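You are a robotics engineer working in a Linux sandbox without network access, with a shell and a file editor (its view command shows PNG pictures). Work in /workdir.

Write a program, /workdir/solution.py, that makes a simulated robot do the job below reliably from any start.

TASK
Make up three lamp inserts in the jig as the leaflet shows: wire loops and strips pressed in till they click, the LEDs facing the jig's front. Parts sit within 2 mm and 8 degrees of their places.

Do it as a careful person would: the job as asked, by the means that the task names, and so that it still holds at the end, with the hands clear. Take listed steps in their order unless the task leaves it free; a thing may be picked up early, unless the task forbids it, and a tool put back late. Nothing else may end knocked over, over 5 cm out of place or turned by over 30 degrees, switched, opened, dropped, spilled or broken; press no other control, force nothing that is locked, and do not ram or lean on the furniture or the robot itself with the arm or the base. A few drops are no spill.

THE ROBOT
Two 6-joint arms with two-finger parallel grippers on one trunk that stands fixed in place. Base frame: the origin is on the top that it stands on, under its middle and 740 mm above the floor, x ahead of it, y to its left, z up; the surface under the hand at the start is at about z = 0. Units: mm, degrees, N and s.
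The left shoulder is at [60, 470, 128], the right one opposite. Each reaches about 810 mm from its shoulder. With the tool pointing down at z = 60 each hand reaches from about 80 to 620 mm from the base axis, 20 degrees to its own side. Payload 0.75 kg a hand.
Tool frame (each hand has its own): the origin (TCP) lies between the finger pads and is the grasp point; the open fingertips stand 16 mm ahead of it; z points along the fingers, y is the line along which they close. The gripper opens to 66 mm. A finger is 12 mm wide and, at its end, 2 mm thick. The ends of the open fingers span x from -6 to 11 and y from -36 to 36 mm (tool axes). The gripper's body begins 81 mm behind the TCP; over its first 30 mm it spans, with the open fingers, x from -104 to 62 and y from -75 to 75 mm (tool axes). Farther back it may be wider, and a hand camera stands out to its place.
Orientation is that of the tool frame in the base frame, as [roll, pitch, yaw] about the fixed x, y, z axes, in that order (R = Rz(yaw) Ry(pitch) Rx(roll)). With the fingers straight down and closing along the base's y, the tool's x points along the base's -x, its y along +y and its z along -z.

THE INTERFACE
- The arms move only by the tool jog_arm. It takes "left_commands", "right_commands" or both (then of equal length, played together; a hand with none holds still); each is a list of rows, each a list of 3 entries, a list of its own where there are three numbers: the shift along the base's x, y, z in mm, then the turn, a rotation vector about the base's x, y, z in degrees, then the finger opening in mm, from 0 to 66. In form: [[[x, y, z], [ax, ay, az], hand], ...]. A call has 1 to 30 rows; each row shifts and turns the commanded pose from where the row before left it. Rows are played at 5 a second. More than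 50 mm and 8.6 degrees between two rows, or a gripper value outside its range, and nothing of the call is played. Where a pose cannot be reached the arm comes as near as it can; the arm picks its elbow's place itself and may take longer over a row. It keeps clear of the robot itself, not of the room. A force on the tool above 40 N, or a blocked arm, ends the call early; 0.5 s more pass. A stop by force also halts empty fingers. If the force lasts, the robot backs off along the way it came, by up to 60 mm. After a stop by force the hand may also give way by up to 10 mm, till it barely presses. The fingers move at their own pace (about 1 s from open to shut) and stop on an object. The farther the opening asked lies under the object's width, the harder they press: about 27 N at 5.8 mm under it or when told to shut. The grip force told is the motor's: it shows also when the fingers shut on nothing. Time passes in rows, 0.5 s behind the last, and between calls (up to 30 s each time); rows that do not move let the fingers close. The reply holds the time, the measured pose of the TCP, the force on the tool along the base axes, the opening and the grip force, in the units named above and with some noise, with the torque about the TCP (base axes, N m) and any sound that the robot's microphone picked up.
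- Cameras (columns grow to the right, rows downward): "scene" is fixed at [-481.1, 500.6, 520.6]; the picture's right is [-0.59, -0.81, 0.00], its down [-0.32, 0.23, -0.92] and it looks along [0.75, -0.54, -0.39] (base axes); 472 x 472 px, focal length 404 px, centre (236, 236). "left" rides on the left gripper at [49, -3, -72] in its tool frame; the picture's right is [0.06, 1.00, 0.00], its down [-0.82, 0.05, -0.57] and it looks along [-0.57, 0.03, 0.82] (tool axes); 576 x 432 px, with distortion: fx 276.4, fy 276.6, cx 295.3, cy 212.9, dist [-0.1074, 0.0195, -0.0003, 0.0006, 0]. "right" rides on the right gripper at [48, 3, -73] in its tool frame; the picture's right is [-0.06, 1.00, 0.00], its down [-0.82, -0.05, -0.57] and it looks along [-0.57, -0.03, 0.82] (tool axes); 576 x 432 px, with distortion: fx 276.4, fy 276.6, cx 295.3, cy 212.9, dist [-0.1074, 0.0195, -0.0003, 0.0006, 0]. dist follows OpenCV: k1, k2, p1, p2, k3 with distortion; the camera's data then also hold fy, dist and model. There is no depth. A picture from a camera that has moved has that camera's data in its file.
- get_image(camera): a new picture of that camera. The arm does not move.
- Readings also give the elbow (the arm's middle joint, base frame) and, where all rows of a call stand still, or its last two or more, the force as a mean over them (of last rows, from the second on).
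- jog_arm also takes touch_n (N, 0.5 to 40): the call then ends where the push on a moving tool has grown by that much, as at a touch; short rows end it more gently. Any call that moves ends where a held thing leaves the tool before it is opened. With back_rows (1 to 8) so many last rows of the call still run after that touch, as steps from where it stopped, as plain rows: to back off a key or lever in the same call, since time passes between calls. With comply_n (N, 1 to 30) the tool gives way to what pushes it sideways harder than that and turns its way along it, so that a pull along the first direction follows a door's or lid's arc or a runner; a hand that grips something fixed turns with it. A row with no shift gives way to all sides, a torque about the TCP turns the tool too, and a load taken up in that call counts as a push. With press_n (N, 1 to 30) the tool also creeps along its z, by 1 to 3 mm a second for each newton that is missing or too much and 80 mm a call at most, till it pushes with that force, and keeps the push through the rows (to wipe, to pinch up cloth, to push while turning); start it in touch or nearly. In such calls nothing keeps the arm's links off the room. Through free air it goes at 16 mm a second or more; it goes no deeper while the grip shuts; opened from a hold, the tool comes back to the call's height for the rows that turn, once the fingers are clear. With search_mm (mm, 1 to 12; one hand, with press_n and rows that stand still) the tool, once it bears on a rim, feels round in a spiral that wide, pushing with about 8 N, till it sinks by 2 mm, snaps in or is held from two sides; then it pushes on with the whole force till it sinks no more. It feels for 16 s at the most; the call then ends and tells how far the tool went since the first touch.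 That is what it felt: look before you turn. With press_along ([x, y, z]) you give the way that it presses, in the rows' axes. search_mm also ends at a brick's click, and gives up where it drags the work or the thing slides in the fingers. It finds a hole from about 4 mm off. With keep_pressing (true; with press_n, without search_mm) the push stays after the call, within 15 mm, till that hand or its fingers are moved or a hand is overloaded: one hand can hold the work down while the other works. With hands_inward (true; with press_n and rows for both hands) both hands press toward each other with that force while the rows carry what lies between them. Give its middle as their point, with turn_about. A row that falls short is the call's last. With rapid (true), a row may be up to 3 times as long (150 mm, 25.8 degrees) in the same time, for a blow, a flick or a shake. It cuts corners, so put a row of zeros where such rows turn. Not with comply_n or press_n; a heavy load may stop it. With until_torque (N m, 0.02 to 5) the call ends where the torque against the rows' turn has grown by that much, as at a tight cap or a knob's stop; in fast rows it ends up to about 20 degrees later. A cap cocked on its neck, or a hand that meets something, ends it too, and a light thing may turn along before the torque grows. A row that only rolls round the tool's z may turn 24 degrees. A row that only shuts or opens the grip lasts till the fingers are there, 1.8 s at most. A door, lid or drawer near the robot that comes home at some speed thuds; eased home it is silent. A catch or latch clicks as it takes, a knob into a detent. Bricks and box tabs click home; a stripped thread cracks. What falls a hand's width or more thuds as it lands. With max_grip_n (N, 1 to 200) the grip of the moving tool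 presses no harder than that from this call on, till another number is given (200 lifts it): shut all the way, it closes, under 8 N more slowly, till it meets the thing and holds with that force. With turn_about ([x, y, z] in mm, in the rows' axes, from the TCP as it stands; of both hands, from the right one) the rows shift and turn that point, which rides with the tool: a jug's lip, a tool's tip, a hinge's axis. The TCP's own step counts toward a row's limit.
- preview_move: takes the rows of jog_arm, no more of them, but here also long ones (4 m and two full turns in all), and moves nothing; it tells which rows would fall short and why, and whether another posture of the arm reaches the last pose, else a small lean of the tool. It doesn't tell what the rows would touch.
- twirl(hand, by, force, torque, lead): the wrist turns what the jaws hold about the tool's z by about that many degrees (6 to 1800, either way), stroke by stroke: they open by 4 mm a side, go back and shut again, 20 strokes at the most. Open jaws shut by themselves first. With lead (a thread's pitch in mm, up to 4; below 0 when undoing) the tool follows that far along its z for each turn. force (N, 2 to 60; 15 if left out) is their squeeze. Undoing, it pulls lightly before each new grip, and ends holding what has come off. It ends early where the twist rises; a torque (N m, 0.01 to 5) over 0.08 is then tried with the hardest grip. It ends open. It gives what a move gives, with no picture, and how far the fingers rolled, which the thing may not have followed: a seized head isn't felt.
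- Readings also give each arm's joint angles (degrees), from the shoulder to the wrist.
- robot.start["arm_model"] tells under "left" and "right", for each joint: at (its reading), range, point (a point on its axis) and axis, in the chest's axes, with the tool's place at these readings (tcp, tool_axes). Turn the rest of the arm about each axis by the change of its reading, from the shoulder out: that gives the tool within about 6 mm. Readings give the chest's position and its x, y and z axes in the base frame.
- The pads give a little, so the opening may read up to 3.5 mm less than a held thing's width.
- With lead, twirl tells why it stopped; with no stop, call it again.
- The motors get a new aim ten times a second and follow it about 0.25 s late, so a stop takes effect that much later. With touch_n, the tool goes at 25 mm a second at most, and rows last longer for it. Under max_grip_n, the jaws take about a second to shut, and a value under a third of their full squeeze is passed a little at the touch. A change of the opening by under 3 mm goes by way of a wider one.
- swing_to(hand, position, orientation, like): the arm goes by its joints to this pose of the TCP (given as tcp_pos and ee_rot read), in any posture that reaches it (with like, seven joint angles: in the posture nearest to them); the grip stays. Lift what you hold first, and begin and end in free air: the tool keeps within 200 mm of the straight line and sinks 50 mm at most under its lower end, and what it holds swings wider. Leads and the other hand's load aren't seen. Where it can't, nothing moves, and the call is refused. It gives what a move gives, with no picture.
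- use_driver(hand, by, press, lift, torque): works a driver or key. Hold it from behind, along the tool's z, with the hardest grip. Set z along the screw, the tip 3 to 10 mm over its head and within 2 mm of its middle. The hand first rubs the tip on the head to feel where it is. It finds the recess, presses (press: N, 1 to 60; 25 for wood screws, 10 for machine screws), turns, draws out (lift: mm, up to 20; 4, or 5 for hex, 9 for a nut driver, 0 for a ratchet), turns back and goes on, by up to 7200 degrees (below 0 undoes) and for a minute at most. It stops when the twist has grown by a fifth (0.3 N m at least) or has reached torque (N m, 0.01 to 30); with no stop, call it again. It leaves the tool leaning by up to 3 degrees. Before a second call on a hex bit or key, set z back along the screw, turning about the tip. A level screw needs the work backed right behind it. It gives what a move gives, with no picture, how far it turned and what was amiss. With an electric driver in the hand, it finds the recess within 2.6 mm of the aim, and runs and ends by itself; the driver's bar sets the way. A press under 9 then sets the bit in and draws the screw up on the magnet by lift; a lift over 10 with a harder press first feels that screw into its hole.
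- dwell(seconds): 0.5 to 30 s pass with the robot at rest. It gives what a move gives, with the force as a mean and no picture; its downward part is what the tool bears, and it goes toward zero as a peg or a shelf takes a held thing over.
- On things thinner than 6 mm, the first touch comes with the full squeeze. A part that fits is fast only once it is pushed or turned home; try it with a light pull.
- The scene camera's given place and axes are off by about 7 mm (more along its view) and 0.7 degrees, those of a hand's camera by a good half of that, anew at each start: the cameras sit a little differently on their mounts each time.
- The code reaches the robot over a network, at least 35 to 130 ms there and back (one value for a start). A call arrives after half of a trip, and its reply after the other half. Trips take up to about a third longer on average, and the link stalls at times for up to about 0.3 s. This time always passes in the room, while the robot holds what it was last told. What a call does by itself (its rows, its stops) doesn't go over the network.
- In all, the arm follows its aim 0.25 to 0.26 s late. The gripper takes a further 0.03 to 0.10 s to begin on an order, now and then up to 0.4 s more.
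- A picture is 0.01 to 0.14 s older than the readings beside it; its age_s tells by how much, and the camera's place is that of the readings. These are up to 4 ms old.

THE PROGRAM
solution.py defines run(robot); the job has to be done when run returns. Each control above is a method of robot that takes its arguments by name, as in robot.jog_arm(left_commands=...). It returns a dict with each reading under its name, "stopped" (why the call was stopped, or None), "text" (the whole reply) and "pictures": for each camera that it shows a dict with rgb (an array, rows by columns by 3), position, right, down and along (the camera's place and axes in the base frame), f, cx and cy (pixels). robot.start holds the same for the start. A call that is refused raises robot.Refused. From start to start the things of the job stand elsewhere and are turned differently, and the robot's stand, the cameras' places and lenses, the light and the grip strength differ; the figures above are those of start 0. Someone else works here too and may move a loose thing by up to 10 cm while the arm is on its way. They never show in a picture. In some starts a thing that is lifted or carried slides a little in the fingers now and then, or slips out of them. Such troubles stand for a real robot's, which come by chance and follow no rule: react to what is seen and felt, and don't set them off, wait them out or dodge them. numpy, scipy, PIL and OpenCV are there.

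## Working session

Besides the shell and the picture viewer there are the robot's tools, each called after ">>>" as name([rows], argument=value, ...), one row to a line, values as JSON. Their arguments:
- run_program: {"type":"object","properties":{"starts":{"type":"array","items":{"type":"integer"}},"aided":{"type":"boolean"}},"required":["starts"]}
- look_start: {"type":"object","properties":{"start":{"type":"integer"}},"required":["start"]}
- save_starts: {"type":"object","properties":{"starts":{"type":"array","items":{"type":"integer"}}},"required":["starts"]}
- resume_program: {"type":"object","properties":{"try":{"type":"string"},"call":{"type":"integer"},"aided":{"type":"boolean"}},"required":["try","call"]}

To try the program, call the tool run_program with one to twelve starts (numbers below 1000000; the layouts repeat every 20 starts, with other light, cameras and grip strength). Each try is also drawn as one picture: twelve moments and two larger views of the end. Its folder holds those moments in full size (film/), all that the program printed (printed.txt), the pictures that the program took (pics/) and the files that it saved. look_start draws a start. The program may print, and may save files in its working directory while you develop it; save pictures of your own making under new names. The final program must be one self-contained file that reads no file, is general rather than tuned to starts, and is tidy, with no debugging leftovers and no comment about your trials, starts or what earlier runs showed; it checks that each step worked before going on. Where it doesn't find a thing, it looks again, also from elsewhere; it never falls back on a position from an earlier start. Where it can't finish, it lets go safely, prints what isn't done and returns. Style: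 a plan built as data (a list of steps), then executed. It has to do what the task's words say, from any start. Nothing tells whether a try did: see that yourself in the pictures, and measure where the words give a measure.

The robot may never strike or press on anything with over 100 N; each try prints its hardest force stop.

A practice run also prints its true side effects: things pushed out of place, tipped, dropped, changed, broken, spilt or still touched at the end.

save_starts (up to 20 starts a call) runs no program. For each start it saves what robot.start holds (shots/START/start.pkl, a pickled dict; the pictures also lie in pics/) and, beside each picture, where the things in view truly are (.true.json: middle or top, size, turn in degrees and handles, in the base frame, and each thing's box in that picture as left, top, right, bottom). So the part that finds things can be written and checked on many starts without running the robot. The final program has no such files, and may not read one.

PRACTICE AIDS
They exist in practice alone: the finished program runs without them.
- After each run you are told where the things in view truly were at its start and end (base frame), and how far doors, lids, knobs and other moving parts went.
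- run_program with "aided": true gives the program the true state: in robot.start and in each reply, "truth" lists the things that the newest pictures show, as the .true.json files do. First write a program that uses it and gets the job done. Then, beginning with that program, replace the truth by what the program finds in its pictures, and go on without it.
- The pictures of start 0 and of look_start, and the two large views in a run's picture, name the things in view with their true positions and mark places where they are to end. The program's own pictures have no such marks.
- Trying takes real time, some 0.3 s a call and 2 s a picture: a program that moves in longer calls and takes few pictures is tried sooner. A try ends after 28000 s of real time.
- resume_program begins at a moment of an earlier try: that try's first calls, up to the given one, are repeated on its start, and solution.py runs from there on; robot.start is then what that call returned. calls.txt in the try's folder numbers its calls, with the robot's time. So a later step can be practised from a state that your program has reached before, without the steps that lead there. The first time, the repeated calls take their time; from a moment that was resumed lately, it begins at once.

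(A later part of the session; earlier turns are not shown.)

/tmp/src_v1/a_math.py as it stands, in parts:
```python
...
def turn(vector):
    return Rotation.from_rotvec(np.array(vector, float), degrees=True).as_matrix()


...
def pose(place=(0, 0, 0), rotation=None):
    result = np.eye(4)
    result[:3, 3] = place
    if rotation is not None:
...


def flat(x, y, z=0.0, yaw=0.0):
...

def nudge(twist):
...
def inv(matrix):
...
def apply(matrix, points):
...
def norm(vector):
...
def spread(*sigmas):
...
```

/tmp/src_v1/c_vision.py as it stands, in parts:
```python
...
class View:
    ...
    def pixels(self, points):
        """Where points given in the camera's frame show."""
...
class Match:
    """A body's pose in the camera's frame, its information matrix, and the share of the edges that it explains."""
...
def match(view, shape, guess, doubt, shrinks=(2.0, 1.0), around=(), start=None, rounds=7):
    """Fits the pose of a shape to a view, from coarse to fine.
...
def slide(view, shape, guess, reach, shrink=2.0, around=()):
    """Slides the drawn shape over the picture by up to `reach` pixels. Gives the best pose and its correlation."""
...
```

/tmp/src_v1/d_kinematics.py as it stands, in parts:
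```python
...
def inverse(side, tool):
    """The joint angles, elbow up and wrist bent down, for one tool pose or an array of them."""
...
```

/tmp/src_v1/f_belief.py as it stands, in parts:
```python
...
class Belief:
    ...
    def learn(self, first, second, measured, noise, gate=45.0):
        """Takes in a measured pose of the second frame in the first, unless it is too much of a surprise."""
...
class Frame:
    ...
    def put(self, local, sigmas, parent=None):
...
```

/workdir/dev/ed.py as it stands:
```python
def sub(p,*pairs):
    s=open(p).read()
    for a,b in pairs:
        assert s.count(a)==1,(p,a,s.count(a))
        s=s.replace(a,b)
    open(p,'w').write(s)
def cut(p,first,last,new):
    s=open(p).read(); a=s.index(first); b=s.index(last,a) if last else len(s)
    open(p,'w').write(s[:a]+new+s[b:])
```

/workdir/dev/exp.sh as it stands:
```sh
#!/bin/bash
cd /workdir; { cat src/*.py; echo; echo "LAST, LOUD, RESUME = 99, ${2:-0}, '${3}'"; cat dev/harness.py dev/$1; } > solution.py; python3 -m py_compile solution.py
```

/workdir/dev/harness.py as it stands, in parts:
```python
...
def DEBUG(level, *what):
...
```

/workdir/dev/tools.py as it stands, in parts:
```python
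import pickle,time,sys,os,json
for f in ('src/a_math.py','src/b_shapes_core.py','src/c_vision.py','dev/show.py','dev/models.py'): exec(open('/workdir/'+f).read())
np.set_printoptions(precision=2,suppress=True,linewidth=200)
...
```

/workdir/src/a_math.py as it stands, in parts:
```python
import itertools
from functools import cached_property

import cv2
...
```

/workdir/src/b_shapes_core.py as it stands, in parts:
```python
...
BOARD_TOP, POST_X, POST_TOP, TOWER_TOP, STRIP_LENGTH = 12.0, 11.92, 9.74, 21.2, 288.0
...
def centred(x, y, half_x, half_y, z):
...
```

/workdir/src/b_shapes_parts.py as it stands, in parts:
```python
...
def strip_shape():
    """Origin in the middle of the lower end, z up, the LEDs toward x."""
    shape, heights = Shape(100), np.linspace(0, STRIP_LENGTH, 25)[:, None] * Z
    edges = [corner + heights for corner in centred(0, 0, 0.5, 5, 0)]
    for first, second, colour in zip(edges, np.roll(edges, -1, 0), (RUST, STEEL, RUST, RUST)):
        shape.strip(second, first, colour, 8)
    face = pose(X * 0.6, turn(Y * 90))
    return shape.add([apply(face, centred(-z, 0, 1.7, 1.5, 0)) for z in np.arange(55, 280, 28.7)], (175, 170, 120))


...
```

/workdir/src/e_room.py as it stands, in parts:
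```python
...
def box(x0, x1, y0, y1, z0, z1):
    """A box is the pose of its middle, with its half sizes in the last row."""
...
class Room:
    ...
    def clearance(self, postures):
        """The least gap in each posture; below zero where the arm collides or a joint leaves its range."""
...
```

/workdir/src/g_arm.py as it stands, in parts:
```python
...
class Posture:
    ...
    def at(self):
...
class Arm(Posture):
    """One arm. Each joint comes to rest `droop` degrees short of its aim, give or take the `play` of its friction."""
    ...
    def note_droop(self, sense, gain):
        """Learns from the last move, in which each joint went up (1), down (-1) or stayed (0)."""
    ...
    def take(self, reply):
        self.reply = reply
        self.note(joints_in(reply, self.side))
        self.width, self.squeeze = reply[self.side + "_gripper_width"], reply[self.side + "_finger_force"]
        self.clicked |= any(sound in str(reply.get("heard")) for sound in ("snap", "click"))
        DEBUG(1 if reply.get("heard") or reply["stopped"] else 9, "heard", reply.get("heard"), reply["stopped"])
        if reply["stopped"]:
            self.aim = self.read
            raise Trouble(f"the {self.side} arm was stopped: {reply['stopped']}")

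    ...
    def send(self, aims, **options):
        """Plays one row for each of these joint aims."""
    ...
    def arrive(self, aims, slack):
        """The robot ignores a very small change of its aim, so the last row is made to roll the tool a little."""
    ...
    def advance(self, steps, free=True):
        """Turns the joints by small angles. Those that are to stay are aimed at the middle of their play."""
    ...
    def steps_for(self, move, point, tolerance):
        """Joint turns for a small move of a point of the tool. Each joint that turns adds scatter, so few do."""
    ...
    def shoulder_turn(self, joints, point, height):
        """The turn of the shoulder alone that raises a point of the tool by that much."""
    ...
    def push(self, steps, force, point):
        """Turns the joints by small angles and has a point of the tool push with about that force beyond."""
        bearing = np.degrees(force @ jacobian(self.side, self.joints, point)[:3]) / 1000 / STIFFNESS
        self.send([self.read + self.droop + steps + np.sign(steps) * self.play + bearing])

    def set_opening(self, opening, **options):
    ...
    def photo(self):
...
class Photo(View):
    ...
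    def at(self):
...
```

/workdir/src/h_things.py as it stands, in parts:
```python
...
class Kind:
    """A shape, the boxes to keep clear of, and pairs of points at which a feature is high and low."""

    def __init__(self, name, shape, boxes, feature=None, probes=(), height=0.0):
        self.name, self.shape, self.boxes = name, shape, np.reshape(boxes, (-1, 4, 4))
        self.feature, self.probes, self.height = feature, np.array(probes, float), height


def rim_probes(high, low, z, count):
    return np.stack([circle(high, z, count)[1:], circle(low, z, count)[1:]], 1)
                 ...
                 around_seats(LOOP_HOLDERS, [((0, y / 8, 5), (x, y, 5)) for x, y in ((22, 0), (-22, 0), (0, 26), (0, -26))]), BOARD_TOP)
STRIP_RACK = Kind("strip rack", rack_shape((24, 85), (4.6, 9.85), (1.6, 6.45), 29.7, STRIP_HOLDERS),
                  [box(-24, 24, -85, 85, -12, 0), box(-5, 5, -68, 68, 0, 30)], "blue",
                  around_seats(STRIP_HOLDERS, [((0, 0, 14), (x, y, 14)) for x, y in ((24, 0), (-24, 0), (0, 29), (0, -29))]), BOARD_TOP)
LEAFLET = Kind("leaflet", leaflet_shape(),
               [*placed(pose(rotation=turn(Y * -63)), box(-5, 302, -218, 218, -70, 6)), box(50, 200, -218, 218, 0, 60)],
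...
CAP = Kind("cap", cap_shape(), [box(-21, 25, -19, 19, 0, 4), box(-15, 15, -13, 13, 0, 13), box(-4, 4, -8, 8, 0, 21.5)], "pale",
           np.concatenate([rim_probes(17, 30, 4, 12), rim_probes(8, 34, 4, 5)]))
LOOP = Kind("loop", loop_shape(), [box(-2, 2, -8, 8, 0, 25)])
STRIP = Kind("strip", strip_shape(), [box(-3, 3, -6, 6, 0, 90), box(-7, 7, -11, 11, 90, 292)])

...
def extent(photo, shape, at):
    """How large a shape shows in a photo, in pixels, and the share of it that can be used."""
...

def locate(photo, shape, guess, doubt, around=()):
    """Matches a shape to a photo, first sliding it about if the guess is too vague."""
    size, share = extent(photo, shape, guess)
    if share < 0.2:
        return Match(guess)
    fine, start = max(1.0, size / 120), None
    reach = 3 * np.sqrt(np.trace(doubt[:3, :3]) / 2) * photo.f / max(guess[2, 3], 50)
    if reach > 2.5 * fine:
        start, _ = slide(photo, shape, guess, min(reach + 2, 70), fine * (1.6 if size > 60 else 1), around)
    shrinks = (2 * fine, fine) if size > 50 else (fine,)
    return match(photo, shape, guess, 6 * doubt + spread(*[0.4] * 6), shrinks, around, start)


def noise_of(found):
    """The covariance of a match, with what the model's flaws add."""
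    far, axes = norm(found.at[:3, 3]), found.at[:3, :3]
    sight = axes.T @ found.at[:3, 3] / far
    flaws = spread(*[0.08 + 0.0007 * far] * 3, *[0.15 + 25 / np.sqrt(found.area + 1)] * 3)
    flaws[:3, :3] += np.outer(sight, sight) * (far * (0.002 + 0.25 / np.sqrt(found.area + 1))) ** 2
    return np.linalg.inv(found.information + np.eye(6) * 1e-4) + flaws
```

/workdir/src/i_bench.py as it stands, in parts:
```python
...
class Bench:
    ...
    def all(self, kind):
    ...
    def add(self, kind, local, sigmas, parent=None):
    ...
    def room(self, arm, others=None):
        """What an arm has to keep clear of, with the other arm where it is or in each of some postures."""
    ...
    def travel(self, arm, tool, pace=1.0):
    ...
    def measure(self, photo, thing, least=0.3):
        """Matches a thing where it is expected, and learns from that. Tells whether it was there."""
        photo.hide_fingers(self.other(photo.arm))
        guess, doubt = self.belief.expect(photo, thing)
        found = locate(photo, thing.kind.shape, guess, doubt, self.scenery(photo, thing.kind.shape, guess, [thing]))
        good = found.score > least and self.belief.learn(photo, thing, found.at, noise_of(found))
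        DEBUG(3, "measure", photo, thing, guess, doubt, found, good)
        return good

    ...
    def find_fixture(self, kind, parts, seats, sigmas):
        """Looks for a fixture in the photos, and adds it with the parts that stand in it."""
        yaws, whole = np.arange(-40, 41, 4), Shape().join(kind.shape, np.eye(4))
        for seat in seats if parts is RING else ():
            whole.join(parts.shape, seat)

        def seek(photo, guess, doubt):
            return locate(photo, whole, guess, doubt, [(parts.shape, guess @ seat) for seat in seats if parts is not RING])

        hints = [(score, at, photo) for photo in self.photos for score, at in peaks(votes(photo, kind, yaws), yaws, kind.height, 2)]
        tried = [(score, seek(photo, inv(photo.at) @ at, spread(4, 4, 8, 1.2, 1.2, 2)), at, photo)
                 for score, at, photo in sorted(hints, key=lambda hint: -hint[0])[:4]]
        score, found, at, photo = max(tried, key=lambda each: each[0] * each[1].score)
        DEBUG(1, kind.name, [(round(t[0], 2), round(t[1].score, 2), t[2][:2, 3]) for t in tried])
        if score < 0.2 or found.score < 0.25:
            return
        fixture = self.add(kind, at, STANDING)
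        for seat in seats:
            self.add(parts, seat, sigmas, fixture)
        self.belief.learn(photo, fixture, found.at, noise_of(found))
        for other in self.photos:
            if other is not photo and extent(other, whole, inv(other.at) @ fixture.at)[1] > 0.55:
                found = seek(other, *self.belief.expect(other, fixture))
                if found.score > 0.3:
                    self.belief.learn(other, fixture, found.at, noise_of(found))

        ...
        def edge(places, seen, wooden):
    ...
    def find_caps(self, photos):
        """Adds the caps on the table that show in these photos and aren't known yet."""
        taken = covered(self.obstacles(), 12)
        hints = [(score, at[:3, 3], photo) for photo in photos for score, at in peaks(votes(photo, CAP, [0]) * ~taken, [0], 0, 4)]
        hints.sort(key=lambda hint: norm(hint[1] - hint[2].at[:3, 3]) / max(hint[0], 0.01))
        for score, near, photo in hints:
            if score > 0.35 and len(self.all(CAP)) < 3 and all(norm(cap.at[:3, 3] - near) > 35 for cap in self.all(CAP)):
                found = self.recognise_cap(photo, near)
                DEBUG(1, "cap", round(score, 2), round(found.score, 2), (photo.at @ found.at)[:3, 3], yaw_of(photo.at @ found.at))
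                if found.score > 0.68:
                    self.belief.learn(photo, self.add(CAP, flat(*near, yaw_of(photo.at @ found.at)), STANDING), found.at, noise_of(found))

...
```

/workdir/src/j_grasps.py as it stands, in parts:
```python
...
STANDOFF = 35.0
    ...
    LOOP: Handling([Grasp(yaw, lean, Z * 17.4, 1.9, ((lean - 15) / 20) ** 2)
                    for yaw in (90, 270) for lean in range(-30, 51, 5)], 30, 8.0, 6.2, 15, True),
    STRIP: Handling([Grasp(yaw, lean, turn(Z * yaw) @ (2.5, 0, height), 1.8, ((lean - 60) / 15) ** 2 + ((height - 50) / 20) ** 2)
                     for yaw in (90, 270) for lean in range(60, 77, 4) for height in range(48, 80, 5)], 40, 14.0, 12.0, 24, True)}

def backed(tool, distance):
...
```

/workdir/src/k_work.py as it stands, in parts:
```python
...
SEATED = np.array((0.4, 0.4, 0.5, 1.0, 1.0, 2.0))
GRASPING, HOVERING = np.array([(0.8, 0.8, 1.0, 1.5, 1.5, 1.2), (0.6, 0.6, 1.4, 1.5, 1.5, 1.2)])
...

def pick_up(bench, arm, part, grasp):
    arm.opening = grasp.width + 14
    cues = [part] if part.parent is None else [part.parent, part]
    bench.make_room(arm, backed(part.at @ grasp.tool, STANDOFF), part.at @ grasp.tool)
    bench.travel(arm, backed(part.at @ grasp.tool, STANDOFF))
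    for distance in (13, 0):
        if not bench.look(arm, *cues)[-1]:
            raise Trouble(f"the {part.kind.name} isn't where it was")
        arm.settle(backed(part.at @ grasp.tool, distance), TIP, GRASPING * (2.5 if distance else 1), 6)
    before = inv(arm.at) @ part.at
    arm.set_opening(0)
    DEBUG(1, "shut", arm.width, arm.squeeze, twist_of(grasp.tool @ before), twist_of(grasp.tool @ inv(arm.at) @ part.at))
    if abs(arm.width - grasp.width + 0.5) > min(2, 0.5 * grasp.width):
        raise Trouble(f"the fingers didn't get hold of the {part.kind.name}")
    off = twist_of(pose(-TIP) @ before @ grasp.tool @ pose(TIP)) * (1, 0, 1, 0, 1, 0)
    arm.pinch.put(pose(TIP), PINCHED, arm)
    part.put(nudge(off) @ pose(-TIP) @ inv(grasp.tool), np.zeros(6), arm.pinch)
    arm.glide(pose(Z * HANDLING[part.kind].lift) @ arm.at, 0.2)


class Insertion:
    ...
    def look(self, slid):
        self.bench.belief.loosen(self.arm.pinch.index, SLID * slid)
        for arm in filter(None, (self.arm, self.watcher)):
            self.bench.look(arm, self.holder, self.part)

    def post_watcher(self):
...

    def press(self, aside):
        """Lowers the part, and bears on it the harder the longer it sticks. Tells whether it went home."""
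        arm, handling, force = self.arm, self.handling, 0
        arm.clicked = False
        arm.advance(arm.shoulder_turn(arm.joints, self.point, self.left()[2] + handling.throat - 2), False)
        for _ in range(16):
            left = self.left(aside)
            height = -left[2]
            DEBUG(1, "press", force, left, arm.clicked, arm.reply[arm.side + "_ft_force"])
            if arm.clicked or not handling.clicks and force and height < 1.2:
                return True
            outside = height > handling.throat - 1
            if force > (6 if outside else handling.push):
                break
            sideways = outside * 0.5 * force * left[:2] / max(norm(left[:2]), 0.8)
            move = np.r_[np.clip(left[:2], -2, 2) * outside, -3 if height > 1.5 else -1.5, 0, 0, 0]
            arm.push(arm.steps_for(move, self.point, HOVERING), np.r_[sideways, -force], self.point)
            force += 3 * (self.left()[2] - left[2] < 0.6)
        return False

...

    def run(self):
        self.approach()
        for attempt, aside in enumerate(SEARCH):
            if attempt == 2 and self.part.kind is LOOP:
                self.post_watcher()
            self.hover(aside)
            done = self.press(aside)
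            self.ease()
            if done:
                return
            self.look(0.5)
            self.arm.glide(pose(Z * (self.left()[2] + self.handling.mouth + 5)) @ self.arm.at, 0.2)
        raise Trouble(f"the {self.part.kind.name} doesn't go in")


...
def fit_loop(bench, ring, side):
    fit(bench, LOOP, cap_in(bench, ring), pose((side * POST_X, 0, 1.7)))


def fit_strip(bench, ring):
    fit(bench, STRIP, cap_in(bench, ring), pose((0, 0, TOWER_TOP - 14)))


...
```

View /workdir/view/a.png

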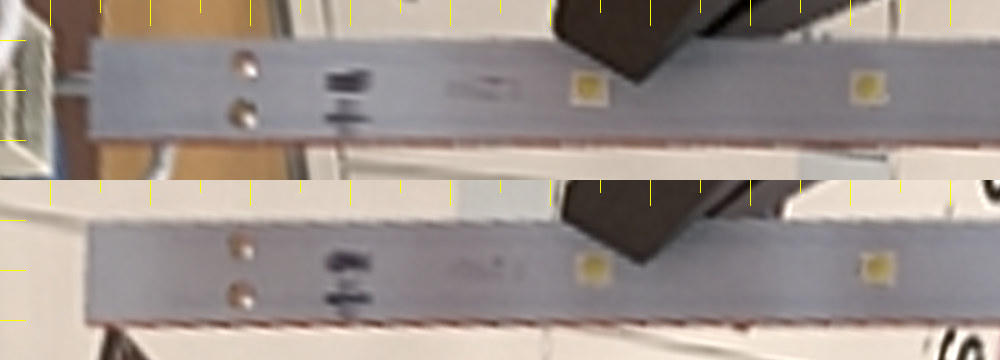

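```bash
cd /workdir; cat > /tmp/p.py <<'E'
exec(open('/workdir/dev/ed.py').read())
sub('src/b_shapes_parts.py',('''    face = pose(X * 0.6, turn(Y * 90))
    return shape.add([apply(face, centred(-z, 0, 1.7, 1.5, 0)) for z in np.arange(55, 280, 28.7)], (175, 170, 120))
''','''    face = pose(X * 0.7, turn(Y * 90))
    shape.add(apply(face, [centred(-15.3, y, 1.0, 1.0, 0) for y in (2.5, -2.5)]), (150, 125, 110))
    shape.add(apply(face, [centred(-25.8, -0.8, 2.2, 0.9, 0), centred(-25.8, 2.8, 2.2, 0.6, 0)]), (70, 70, 80))
    return shape.add(apply(face, [centred(-z, 0, 1.7, 1.6, 0) for z in np.arange(50, 280, 28.0)]), (175, 170, 120))
'''))
sub('src/h_things.py',('''    """A shape, the boxes to keep clear of, and pairs of points at which a feature is high and low."""

    def __init__(self, name, shape, boxes, feature=None, probes=(), height=0.0):
        self.name, self.shape, self.boxes = name, shape, np.reshape(boxes, (-1, 4, 4))
''','''    """A shape, the boxes to keep clear of, and pairs of points at which a feature is high and low.

    The size that it has in a picture tells its distance to within the share `ranging`.
    """

    def __init__(self, name, shape, boxes, feature=None, probes=(), height=0.0, ranging=0.002):
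        self.name, self.shape, self.boxes, self.ranging = name, shape, np.reshape(boxes, (-1, 4, 4)), ranging
'''),
('(0, 29), (0, -29))]), BOARD_TOP)','(0, 29), (0, -29))]),\n                  BOARD_TOP, 0.03)'),
('(4.6, 9.85), (1.6, 6.45), 29.7','(4.75, 9.85), (1.6, 6.45), 29.7'),
('box(-7, 7, -11, 11, 90, 292)])','box(-7, 7, -11, 11, 90, 292)], ranging=0.02)'))
cut('src/h_things.py','def locate(',None,'''def variants(photo, shape, guess, doubt, step):
    """Poses, `step` pixels apart, along the way in which a doubt changes a shape's look the most, shifts aside."""
    corners, axes = shape.corners[::3], np.linalg.cholesky(doubt + 1e-6 * np.eye(6))
    flows = np.array([photo.pixels(apply(guess @ nudge(0.1 * axis), corners)) for axis in axes.T])
    flows = (flows - photo.pixels(apply(guess, corners))) * 10 / np.sqrt(len(corners))
    ways, sizes, _ = np.linalg.svd((flows - flows.mean(1, keepdims=True)).reshape(6, -1), full_matrices=False)
    count = min(int(3.5 * sizes[0] / step), 6)
    return [guess @ nudge(axes @ ways[:, 0] * n * step / sizes[0]) for n in range(-count, count + 1)]


def locate(photo, shape, guess, doubt, around=()):
    """Matches a shape to a photo, first sliding and turning it about if the guess is too vague."""
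    size, share = extent(photo, shape, guess)
    if share < 0.2:
        return Match(guess)
    fine, start = max(1.0, size / 120), None
    reach = 3 * np.sqrt(np.trace(doubt[:3, :3]) / 2) * photo.f / max(guess[2, 3], 50)
    starts = variants(photo, shape, guess, doubt, 2 * fine)
    if reach > 2.5 * fine or len(starts) > 1:
        slid = [slide(photo, shape, each, min(reach + 2, 70), fine * (1.6 if size > 60 else 1), around) for each in starts]
        start = max(slid, key=lambda each: each[1])[0]
    shrinks = (2 * fine, fine) if size > 50 else (fine,)
    return match(photo, shape, guess, 6 * doubt + spread(*[0.4] * 6), shrinks, around, start)


def noise_of(found, kind):
    """The covariance of a match, with what the model's flaws add."""
    far, axes = norm(found.at[:3, 3]), found.at[:3, :3]
    sight = axes.T @ found.at[:3, 3] / far
    flaws = spread(*[0.08 + 0.0007 * far] * 3, *[0.15 + 25 / np.sqrt(found.area + 1)] * 3)
    flaws[:3, :3] += np.outer(sight, sight) * (far * (kind.ranging + 0.25 / np.sqrt(found.area + 1))) ** 2
    return np.linalg.inv(found.information + np.eye(6) * 1e-4) + flaws
''')
s=open('src/i_bench.py').read()
s=s.replace('self.belief.learn(photo, thing, found.at, noise_of(found))','self.belief.learn(photo, thing, found.at, noise_of(found, thing.kind))')
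s=s.replace('fixture, found.at, noise_of(found))','fixture, found.at, noise_of(found, kind))').replace('STANDING), found.at, noise_of(found))','STANDING), found.at, noise_of(found, CAP))')
open('src/i_bench.py','w').write(s)
sub('dev/harness.py',('noise_of(found)','noise_of(found, thing.kind)'))
sub('src/g_arm.py',('''        self.clicked |= any(sound in str(reply.get("heard")) for sound in ("snap", "click"))
''','''        for sound in re.findall("snap|click|pop", str(reply.get("heard"))):
            self.clicked = sound != "pop"
'''),
('''        self.send([self.read + self.droop + steps + np.sign(steps) * self.play + bearing])
''','''        slack = np.sign(steps) * self.play
        aim = self.read + self.droop + steps + slack + bearing
        self.arrive([(self.aim + aim) / 2, aim], slack)
'''))
sub('src/a_math.py',('import itertools\n','import itertools\nimport re\n'))
sub('src/j_grasps.py',('30, 8.0, 6.2, 15, True)','30, 5.9, 4.1, 12, True)'),('40, 14.0, 12.0, 24, True)','40, 10.0, 8.0, 24, True)'))
sub('src/k_work.py',('POST_X, 0, 1.7)','POST_X, 0, 3.8)'),('TOWER_TOP - 14','TOWER_TOP - 10'),
('''    bench.travel(arm, backed(part.at @ grasp.tool, STANDOFF))
''','''    if part.kind is STRIP:
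        glance(bench, arm, part, grasp, cues)
    bench.travel(arm, backed(part.at @ grasp.tool, STANDOFF))
'''),
('def pick_up(','''def glance(bench, arm, part, grasp, cues):
    """Looks at a strip's face, since the grasp shows only its edge."""
    tools = [part.at @ flat(0, 0, 0, yaw) @ backed(grasp.tool, STANDOFF + 10) for yaw in (40, -40, 28, -28)]
    tools.sort(key=lambda tool: tool[:3, 2] @ part.at[:3, 0] > 0)
    gaps = bench.room(arm).clearance(inverse(arm.side, np.array(tools)))
    if gaps.max() > 8:
        bench.travel(arm, tools[np.argmax(gaps > 8)])
        bench.look(arm, *cues)


def pick_up('''),
('''        for arm in filter(None, (self.arm, self.watcher)):
            self.bench.look(arm, self.holder, self.part)
''','''        fitted = [thing for thing in self.bench.things if thing.parent is self.holder and self.part.kind is STRIP]
        for arm in filter(None, (self.watcher, self.arm)):
            self.bench.look(arm, self.holder, *fitted, self.part)
'''))
cut('src/k_work.py','    def press(self','    def run(self','''    def lower(self):
        """Lowers the part to where it is in the funnel or through it."""
        arm, handling = self.arm, self.handling
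        for _ in range(4):
            steps = arm.shoulder_turn(arm.joints, self.point, self.left()[2] + handling.throat - 2)
            arm.advance(steps, False)
            DEBUG(1, "lower", self.left(), arm.clicked, arm.reply[arm.side + "_ft_force"])
            if -self.left()[2] < handling.mouth + 1.2:
                return
            arm.note_droop(np.sign(steps), 0.4)

    def press(self):
        """Pushes the part down, the harder the longer it sticks. Tells whether it went home."""
        arm, handling, force, before = self.arm, self.handling, 0, np.inf
        for _ in range(20):
            left = self.left()
            height = -left[2]
            DEBUG(1, "press", force, left, arm.clicked, arm.reply[arm.side + "_ft_force"])
            if arm.clicked or not handling.clicks and force and height < 1.2:
                return True
            stuck, before = before - height < 0.6, height
            force += 3 * stuck
            if force > (6 if height > handling.throat - 0.5 else handling.push) or norm(left[:2]) > 4 or norm(left[3:]) > 8:
                break
            arm.push(arm.steps_for(np.r_[0, 0, -1 if stuck else -3, 0.7 * left[3:]], self.point, HOVERING), -Z * force, self.point)
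            if force and self.watcher and PEEK: self.bench.look(self.watcher, self.holder)
        return False

    def ease(self):
        self.arm.push(np.zeros(6), -Z * 1.5, self.point)

''')
sub('src/k_work.py',('''            done = self.press(aside)
            self.ease()
            if done:
''','''            self.arm.clicked = False
            self.lower()
            done = self.press()
            self.ease()
            if done and self.arm.clicked == self.handling.clicks:
'''),('def glance(','PEEK = True\n\n\ndef glance('))
E
python3 /tmp/p.py; cat > dev/e12.py <<'E'
SEARCH = SEARCH[:2]
_take = Arm.take
def take(self, reply):
    t = [(o['centre'], o['yaw'], o['tilt'], o['foot_top_z']) for o in reply.get('truth', []) if o['name'] == 'light strip' and o['centre'][1] < 150]
    if t: DEBUG(1, 'truth', t)
    _take(self, reply)
Arm.take = take
PLAN = PLAN[:11]
_load = load_state
def load_state(p):
    s = _load(p)
    for t in s[0].all(LOOP): t.put(pose((t.nominal[0, 3], 0, 3.8)), SEATED, t.parent)
    return s
E
dev/exp.sh e12.py 0 /workdir/runs/019_start0/state10.pkl
```

```text
(no output)
```

>>> resume_program(try="019_start0", call=271, aided=true)

```text
start 0: the program ran to its end; ended at 403 s after 33 calls; force stops 0; side effects: none; picture: runs/020_start0/film.png
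truly, at the start (base frame, mm): switch cap middle [193.0, 202.0, 11.0], turned -19.0 degrees; switch cap middle [97.0, 8.0, 11.0], turned 22.0 degrees; switch cap middle [232.0, 391.0, 11.0], turned -173.0 degrees; wire loop middle [239.0, -229.0, 24.0], turned -90.0 degrees; light strip middle [367.0, 348.0, 156.0], turned 180.0 degrees; wire loop middle [291.0, -229.0, 24.0], turned -90.0 degrees; light strip middle [367.0, 290.0, 156.0], turned 180.0 degrees; wire loop middle [291.0, -274.0, 24.0], turned -90.0 degrees; wire loop middle [291.0, -321.0, 24.0], turned -90.0 degrees; light strip middle [367.0, 232.0, 156.0], turned 180.0 degrees; led stick middle [357.0, -532.0, 44.0], turned -90.0 degrees; insert leaflet middle [498.0, -73.0, 133.0], turned -74.0 degrees; battery middle [313.0, -532.0, 35.0], turned -90.0 degrees; led stick middle [357.0, -580.0, 44.0], turned -90.0 degrees; battery middle [313.0, -580.0, 35.0], turned -90.0 degrees; white knob middle [220.0, -510.0, 8.0], turned -90.0 degrees
truly, at the end (base frame, mm): switch cap middle [267.0, -90.0, 23.0], turned 178.0 degrees; switch cap middle [267.0, 0.0, 23.0], turned -178.0 degrees; switch cap middle [267.0, 90.0, 23.0], turned -178.0 degrees; wire loop middle [282.0, 0.0, 28.0], turned 2.0 degrees; wire loop middle [255.0, 90.0, 28.0], turned 2.0 degrees; light strip middle [269.0, -91.0, 169.0], turned 178.0 degrees; wire loop middle [279.0, 91.0, 28.0], turned 2.0 degrees; wire loop middle [257.0, -90.0, 28.0], turned -4.0 degrees; light strip middle [367.0, 290.0, 156.0], turned 180.0 degrees; wire loop middle [281.0, -91.0, 28.0], turned 1.0 degrees; wire loop middle [258.0, -1.0, 28.0], turned 3.0 degrees; light strip middle [367.0, 232.0, 156.0], turned 180.0 degrees; insert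 leaflet middle [498.0, -73.0, 133.0], turned -74.0 degrees; white knob middle [220.0, -510.0, 8.0], turned -90.0 degrees; battery middle [313.0, -532.0, 35.0], turned -90.0 degrees; led stick middle [357.0, -532.0, 44.0], turned -90.0 degrees
[271] == 10 fit_strip (0,) wall 0
calls 304 pics 9 wall 64 cpu 6
```

```bash
cd /workdir; grep -vE "dq \[|heard None" runs/020_start0/notes.txt | cut -c1-200 | sed 's/  */ /g' | awk '!(/truth/ && last==$3$4$5$6$7$8$9) {print} /truth/{last=$3$4$5$6$7$8$9}'
```

```text
[271] == 10 fit_strip (0,) wall 0
[271] chosen strip 0.01 left [362.59 343.34 11.99] 60 1.80 [-0. -9.53 59.16]
[273] see strip rack True 0.70 inn [ 3.17 -2.33 -0.24 -0.24 -1.56 -0.83] prior [7.41 5.8 6.69 1.33 1.29 1.51] noise [2.84 5.26 2.74 0.38 0.53 0.36]
[273] see strip True 0.86 inn [ 1.04 -0.51 0.13 0.35 -1.18 -5. ] prior [1.07 1.39 0.77 1.62 1.07 2.03] noise [2.8 2.75 1.99 1.91 1.98 1.22]
[275] see strip rack True 0.59 inn [ 1.49 1.16 -1.16 0.67 0.14 0.38] prior [2.93 2.98 2.41 0.68 0.65 0.47] noise [0.42 6.06 2.36 0.44 0.55 0.42]
[275] see strip True 0.59 inn [-0.28 -1.36 1.15 -1.77 -2.38 -0.93] prior [0.62 1.95 0.93 0.91 0.8 0.98] noise [0.56 6.59 2. 8.01 0.93 3.56]
[276] settled [ 0.91 0.24 0.97 0.35 -0.22 -0.06] 6
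[277] see strip rack True 0.73 inn [ 0.4 4.5 0.41 0.37 -0.09 0.02] prior [0.59 1.79 0.85 0.31 0.36 0.29] noise [0.4 5.27 2. 0.42 0.45 0.38]
[277] see strip True 0.80 inn [ 0.42 -0.63 0.48 -0.44 -0.06 0.07] prior [0.39 1.57 0.72 0.83 0.57 0.91] noise [ 2.41 8.71 1.71 6.99 0.76 27.46]
[277] step [ -0.35 -10.19 -5.83 0.59 -0.14 0.15]
[278] step [ 0.15 0.27 1.12 0.17 -0.83 0.84]
[279] step [ 0.39 0.68 1.33 0.16 -1.13 0.78]
[280] step [ 0.8 -0.42 2.6 -0.31 -1.11 0.89]
[281] step [-0.5 0.16 1.06 -0.09 -1.09 0.53]
[282] settled [-0.27 0.27 0.54 -0.04 -1.17 0.54] 1
[283] shut 0.70 26.50 [-0.64 -0.29 0.54 -0.05 1.17 0.53] [-1.32 0.17 -0.03 0.29 0.72 1.13]
[284] vantage 160.00 27.73 31.45 50.00 0.00 12.00 [30.] [ 85.18 -2.77 133.74 -72.48 41.26 109.96]
[286] truth [([271.0, -90.0, 214.0], 179.0, 5, [70.0, 358.0])]
[287] see cap True 0.50 inn [ 1.85 -1.09 1.05 -0.23 -0.48 1.31] prior [4.41 5.03 4.45 1.14 1.11 1.52] noise [1.1 0.67 0.83 0.85 0.99 0.92]
[287] see loop True 0.84 inn [-0.43 0.34 0.22 1.11 0.81 1.59] prior [0.87 0.66 0.8 1.15 1.16 2.13] noise [4.97 2.65 3.08 4.61 6.29 3.96]
[287] see loop True 0.83 inn [-0.23 -0.36 -0.27 -0.94 -0.19 -0.49] prior [0.86 0.63 0.8 1.14 1.15 2.12] noise [3.83 2.52 2.74 2.58 2.87 2.85]
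[287] see strip True 0.56 inn [ 0.16 4.48 1.85 0.5 -0.41 -0.21] prior [4.75 3.93 4.47 2.6 1.1 1.2 ] noise [3.29 1.83 1.15 1.17 2.02 2.52]
[288] see cap False 0.00 inn [0. 0. 0. 0. 0. 0.] prior [2.9 2.04 1.49 0.62 0.86 1.04] noise [100. 102.54 103.85 103.11 103.11 103.11]
[288] see loop False 0.00 inn [0. 0. 0. 0. 0. 0.] prior [2.91 2.05 1.51 1.07 1.26 1.94] noise [100.02 102.53 103.61 103.11 103.11 103.11]
[288] see loop False 0.00 inn [0. 0. 0. 0. 0. 0.] prior [2.89 2.04 1.54 1.03 1.2 1.62] noise [100.07 102.56 103.59 103.11 103.11 103.11]
[288] see strip True 0.84 inn [ 0.32 0.3 -0.99 -0.36 -0.7 -0.14] prior [0.54 1.23 1.13 0.88 0.61 0.62] noise [ 5.83 2.75 1.59 2.18 0.68 66.43]
[289] truth [([271.0, -88.0, 183.0], 179.0, 1, [39.0, 327.0])]
[289] step [ 0.08 0.51 -3.19 0.3 0.56 0.51]
[290] truth [([273.0, -88.0, 182.0], -180.0, 1, [38.0, 326.0])]
[290] settled [-1.07 0.08 -2.26 0.11 0.22 -0.14] 3
[291] see cap True 0.60 inn [ 0.32 0.08 0.35 0.25 -0.06 0.77] prior [0.76 0.52 0.62 0.52 0.54 0.66] noise [0.99 0.6 0.78 0.75 0.87 0.88]
[291] see loop True 0.81 inn [-0.27 0.05 0.24 0.79 0.35 1.03] prior [0.7 0.47 0.57 0.96 1.02 1.72] noise [11.59 6.18 11.06 10.07 18.04 11.45]
[291] see loop True 0.83 inn [-0.29 -0.33 -0.19 -0.5 0. -0.44] prior [0.66 0.48 0.58 0.92 0.94 1.35] noise [3.53 2.38 2.63 2.3 2.42 2.63]
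[291] see strip True 0.39 inn [ 0.08 0.57 1.37 0.07 -0.04 0.34] prior [2.61 1.61 1.19 1.03 0.78 1.04] noise [3.59 2.09 2.06 1.96 3.47 4.95]
[292] see cap False 0.00 inn [0. 0. 0. 0. 0. 0.] prior [2.05 1.59 1.19 0.55 0.79 0.96] noise [100. 102.97 102.32 103.11 103.11 103.11]
[292] see loop True 0.76 inn [ 2.5 2.55 3.13 0.17 -0.34 0.59] prior [2.08 1.61 1.21 1.01 1.2 1.84] noise [0.64 7.54 3.77 4.68 1.78 1.86]
[292] see loop True 0.73 inn [ 0.79 -1.21 -0.87 0.4 -1.5 -4.31] prior [0.63 1.12 0.76 0.92 1.03 1.33] noise [ 1.14 11.21 5.84 6.17 2.61 2.57]
[292] see strip True 0.85 inn [ 0.03 0.54 0.66 -0.29 -0.36 -0.22] prior [0.18 0.95 0.64 0.77 0.27 0.61] noise [ 5.18 2.75 1.55 2.02 0.69 59.04]
[292] step [-4.9 -1.35 -1.65 0.21 0.04 -1.09]
[293] truth [([270.0, -88.0, 183.0], 179.0, 1, [38.0, 327.0])]
[293] step [ 0.09 0.34 -2.06 0.8 -0.43 0.08]
[294] truth [([270.0, -88.0, 181.0], 179.0, 1, [37.0, 325.0])]
[294] settled [-0.24 -0.22 -0.41 0.55 -0.4 0.06] 6
[295] truth [([269.0, -89.0, 174.0], 179.0, 1, [30.0, 318.0])]
[295] lower [-0.37 -0.73 -6.78 0.28 -0.2 0.25] False [-1.3, 2.9, 1.3]
[295] press 0 [-0.37 -0.73 -6.78 0.28 -0.2 0.25] False [-1.3, 2.9, 1.3]
[296] truth [([269.0, -89.0, 173.0], 179.0, 1, [29.0, 317.0])]
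[296] press 0 [ 0.48 -0.48 -5.16 0.32 -0.46 0.34] False [-1.4, 2.5, 3.1]
[297] truth [([269.0, -89.0, 171.0], 179.0, 1, [27.0, 315.0])]
[297] press 0 [-0.06 -0.67 -3.04 0.22 -0.32 0.38] False [-3.0, 5.2, 2.1]
[298] truth [([270.0, -89.0, 170.0], 179.0, 1, [25.0, 314.0])]
[298] press 0 [-0.1 -0.2 -2.14 0.42 -0.52 0.37] False [-2.4, 4.0, 3.8]
[299] truth [([271.0, -89.0, 169.0], 179.0, 1, [24.0, 313.0])]
[299] heard snap None
[299] press 0 [-0.69 0.07 -1.07 0.45 -0.71 0.22] True [-1.5, 7.4, 4.3]
[300] truth [([271.0, -90.0, 169.0], 178.0, 1, [24.0, 313.0])]
[300] eased [-1.08 0.03 -1.05 0.32 -0.26 0.57] [1.2, -0.9, 0.7]
[301] truth [([269.0, -91.0, 169.0], 178.0, 0, [25.0, 313.0])]
[303] see cap True 0.63 inn [-1.79 0.97 1.05 0.23 -0.07 -0.39] prior [0.89 1.14 1.08 0.54 0.67 0.84] noise [0.2 1.1 0.69 0.74 0.61 0.76]
[303] see strip True 0.80 inn [-0.37 0.21 -0.17 0.09 -0.01 -0.94] prior [0.45 0.81 0.68 1.08 1.09 2.07] noise [0.63 5.32 2.14 5.99 0.74 6.99]
[304] see cap True 0.58 inn [-0.31 -0.22 0.18 -0.27 -0.14 -1.45] prior [0.61 0.47 0.55 0.38 0.41 0.48] noise [1.01 0.66 0.82 0.77 0.91 0.89]
[304] see strip True 0.70 inn [ 0.15 0.31 1.8 0.48 -0.68 4.1 ] prior [0.54 0.51 0.6 0.98 0.71 1.87] noise [3.26 1.72 2.22 1.17 2.11 2.66]
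[304] seated [-0.47 0. 0.62 0.4 -0.24 1.11]
```

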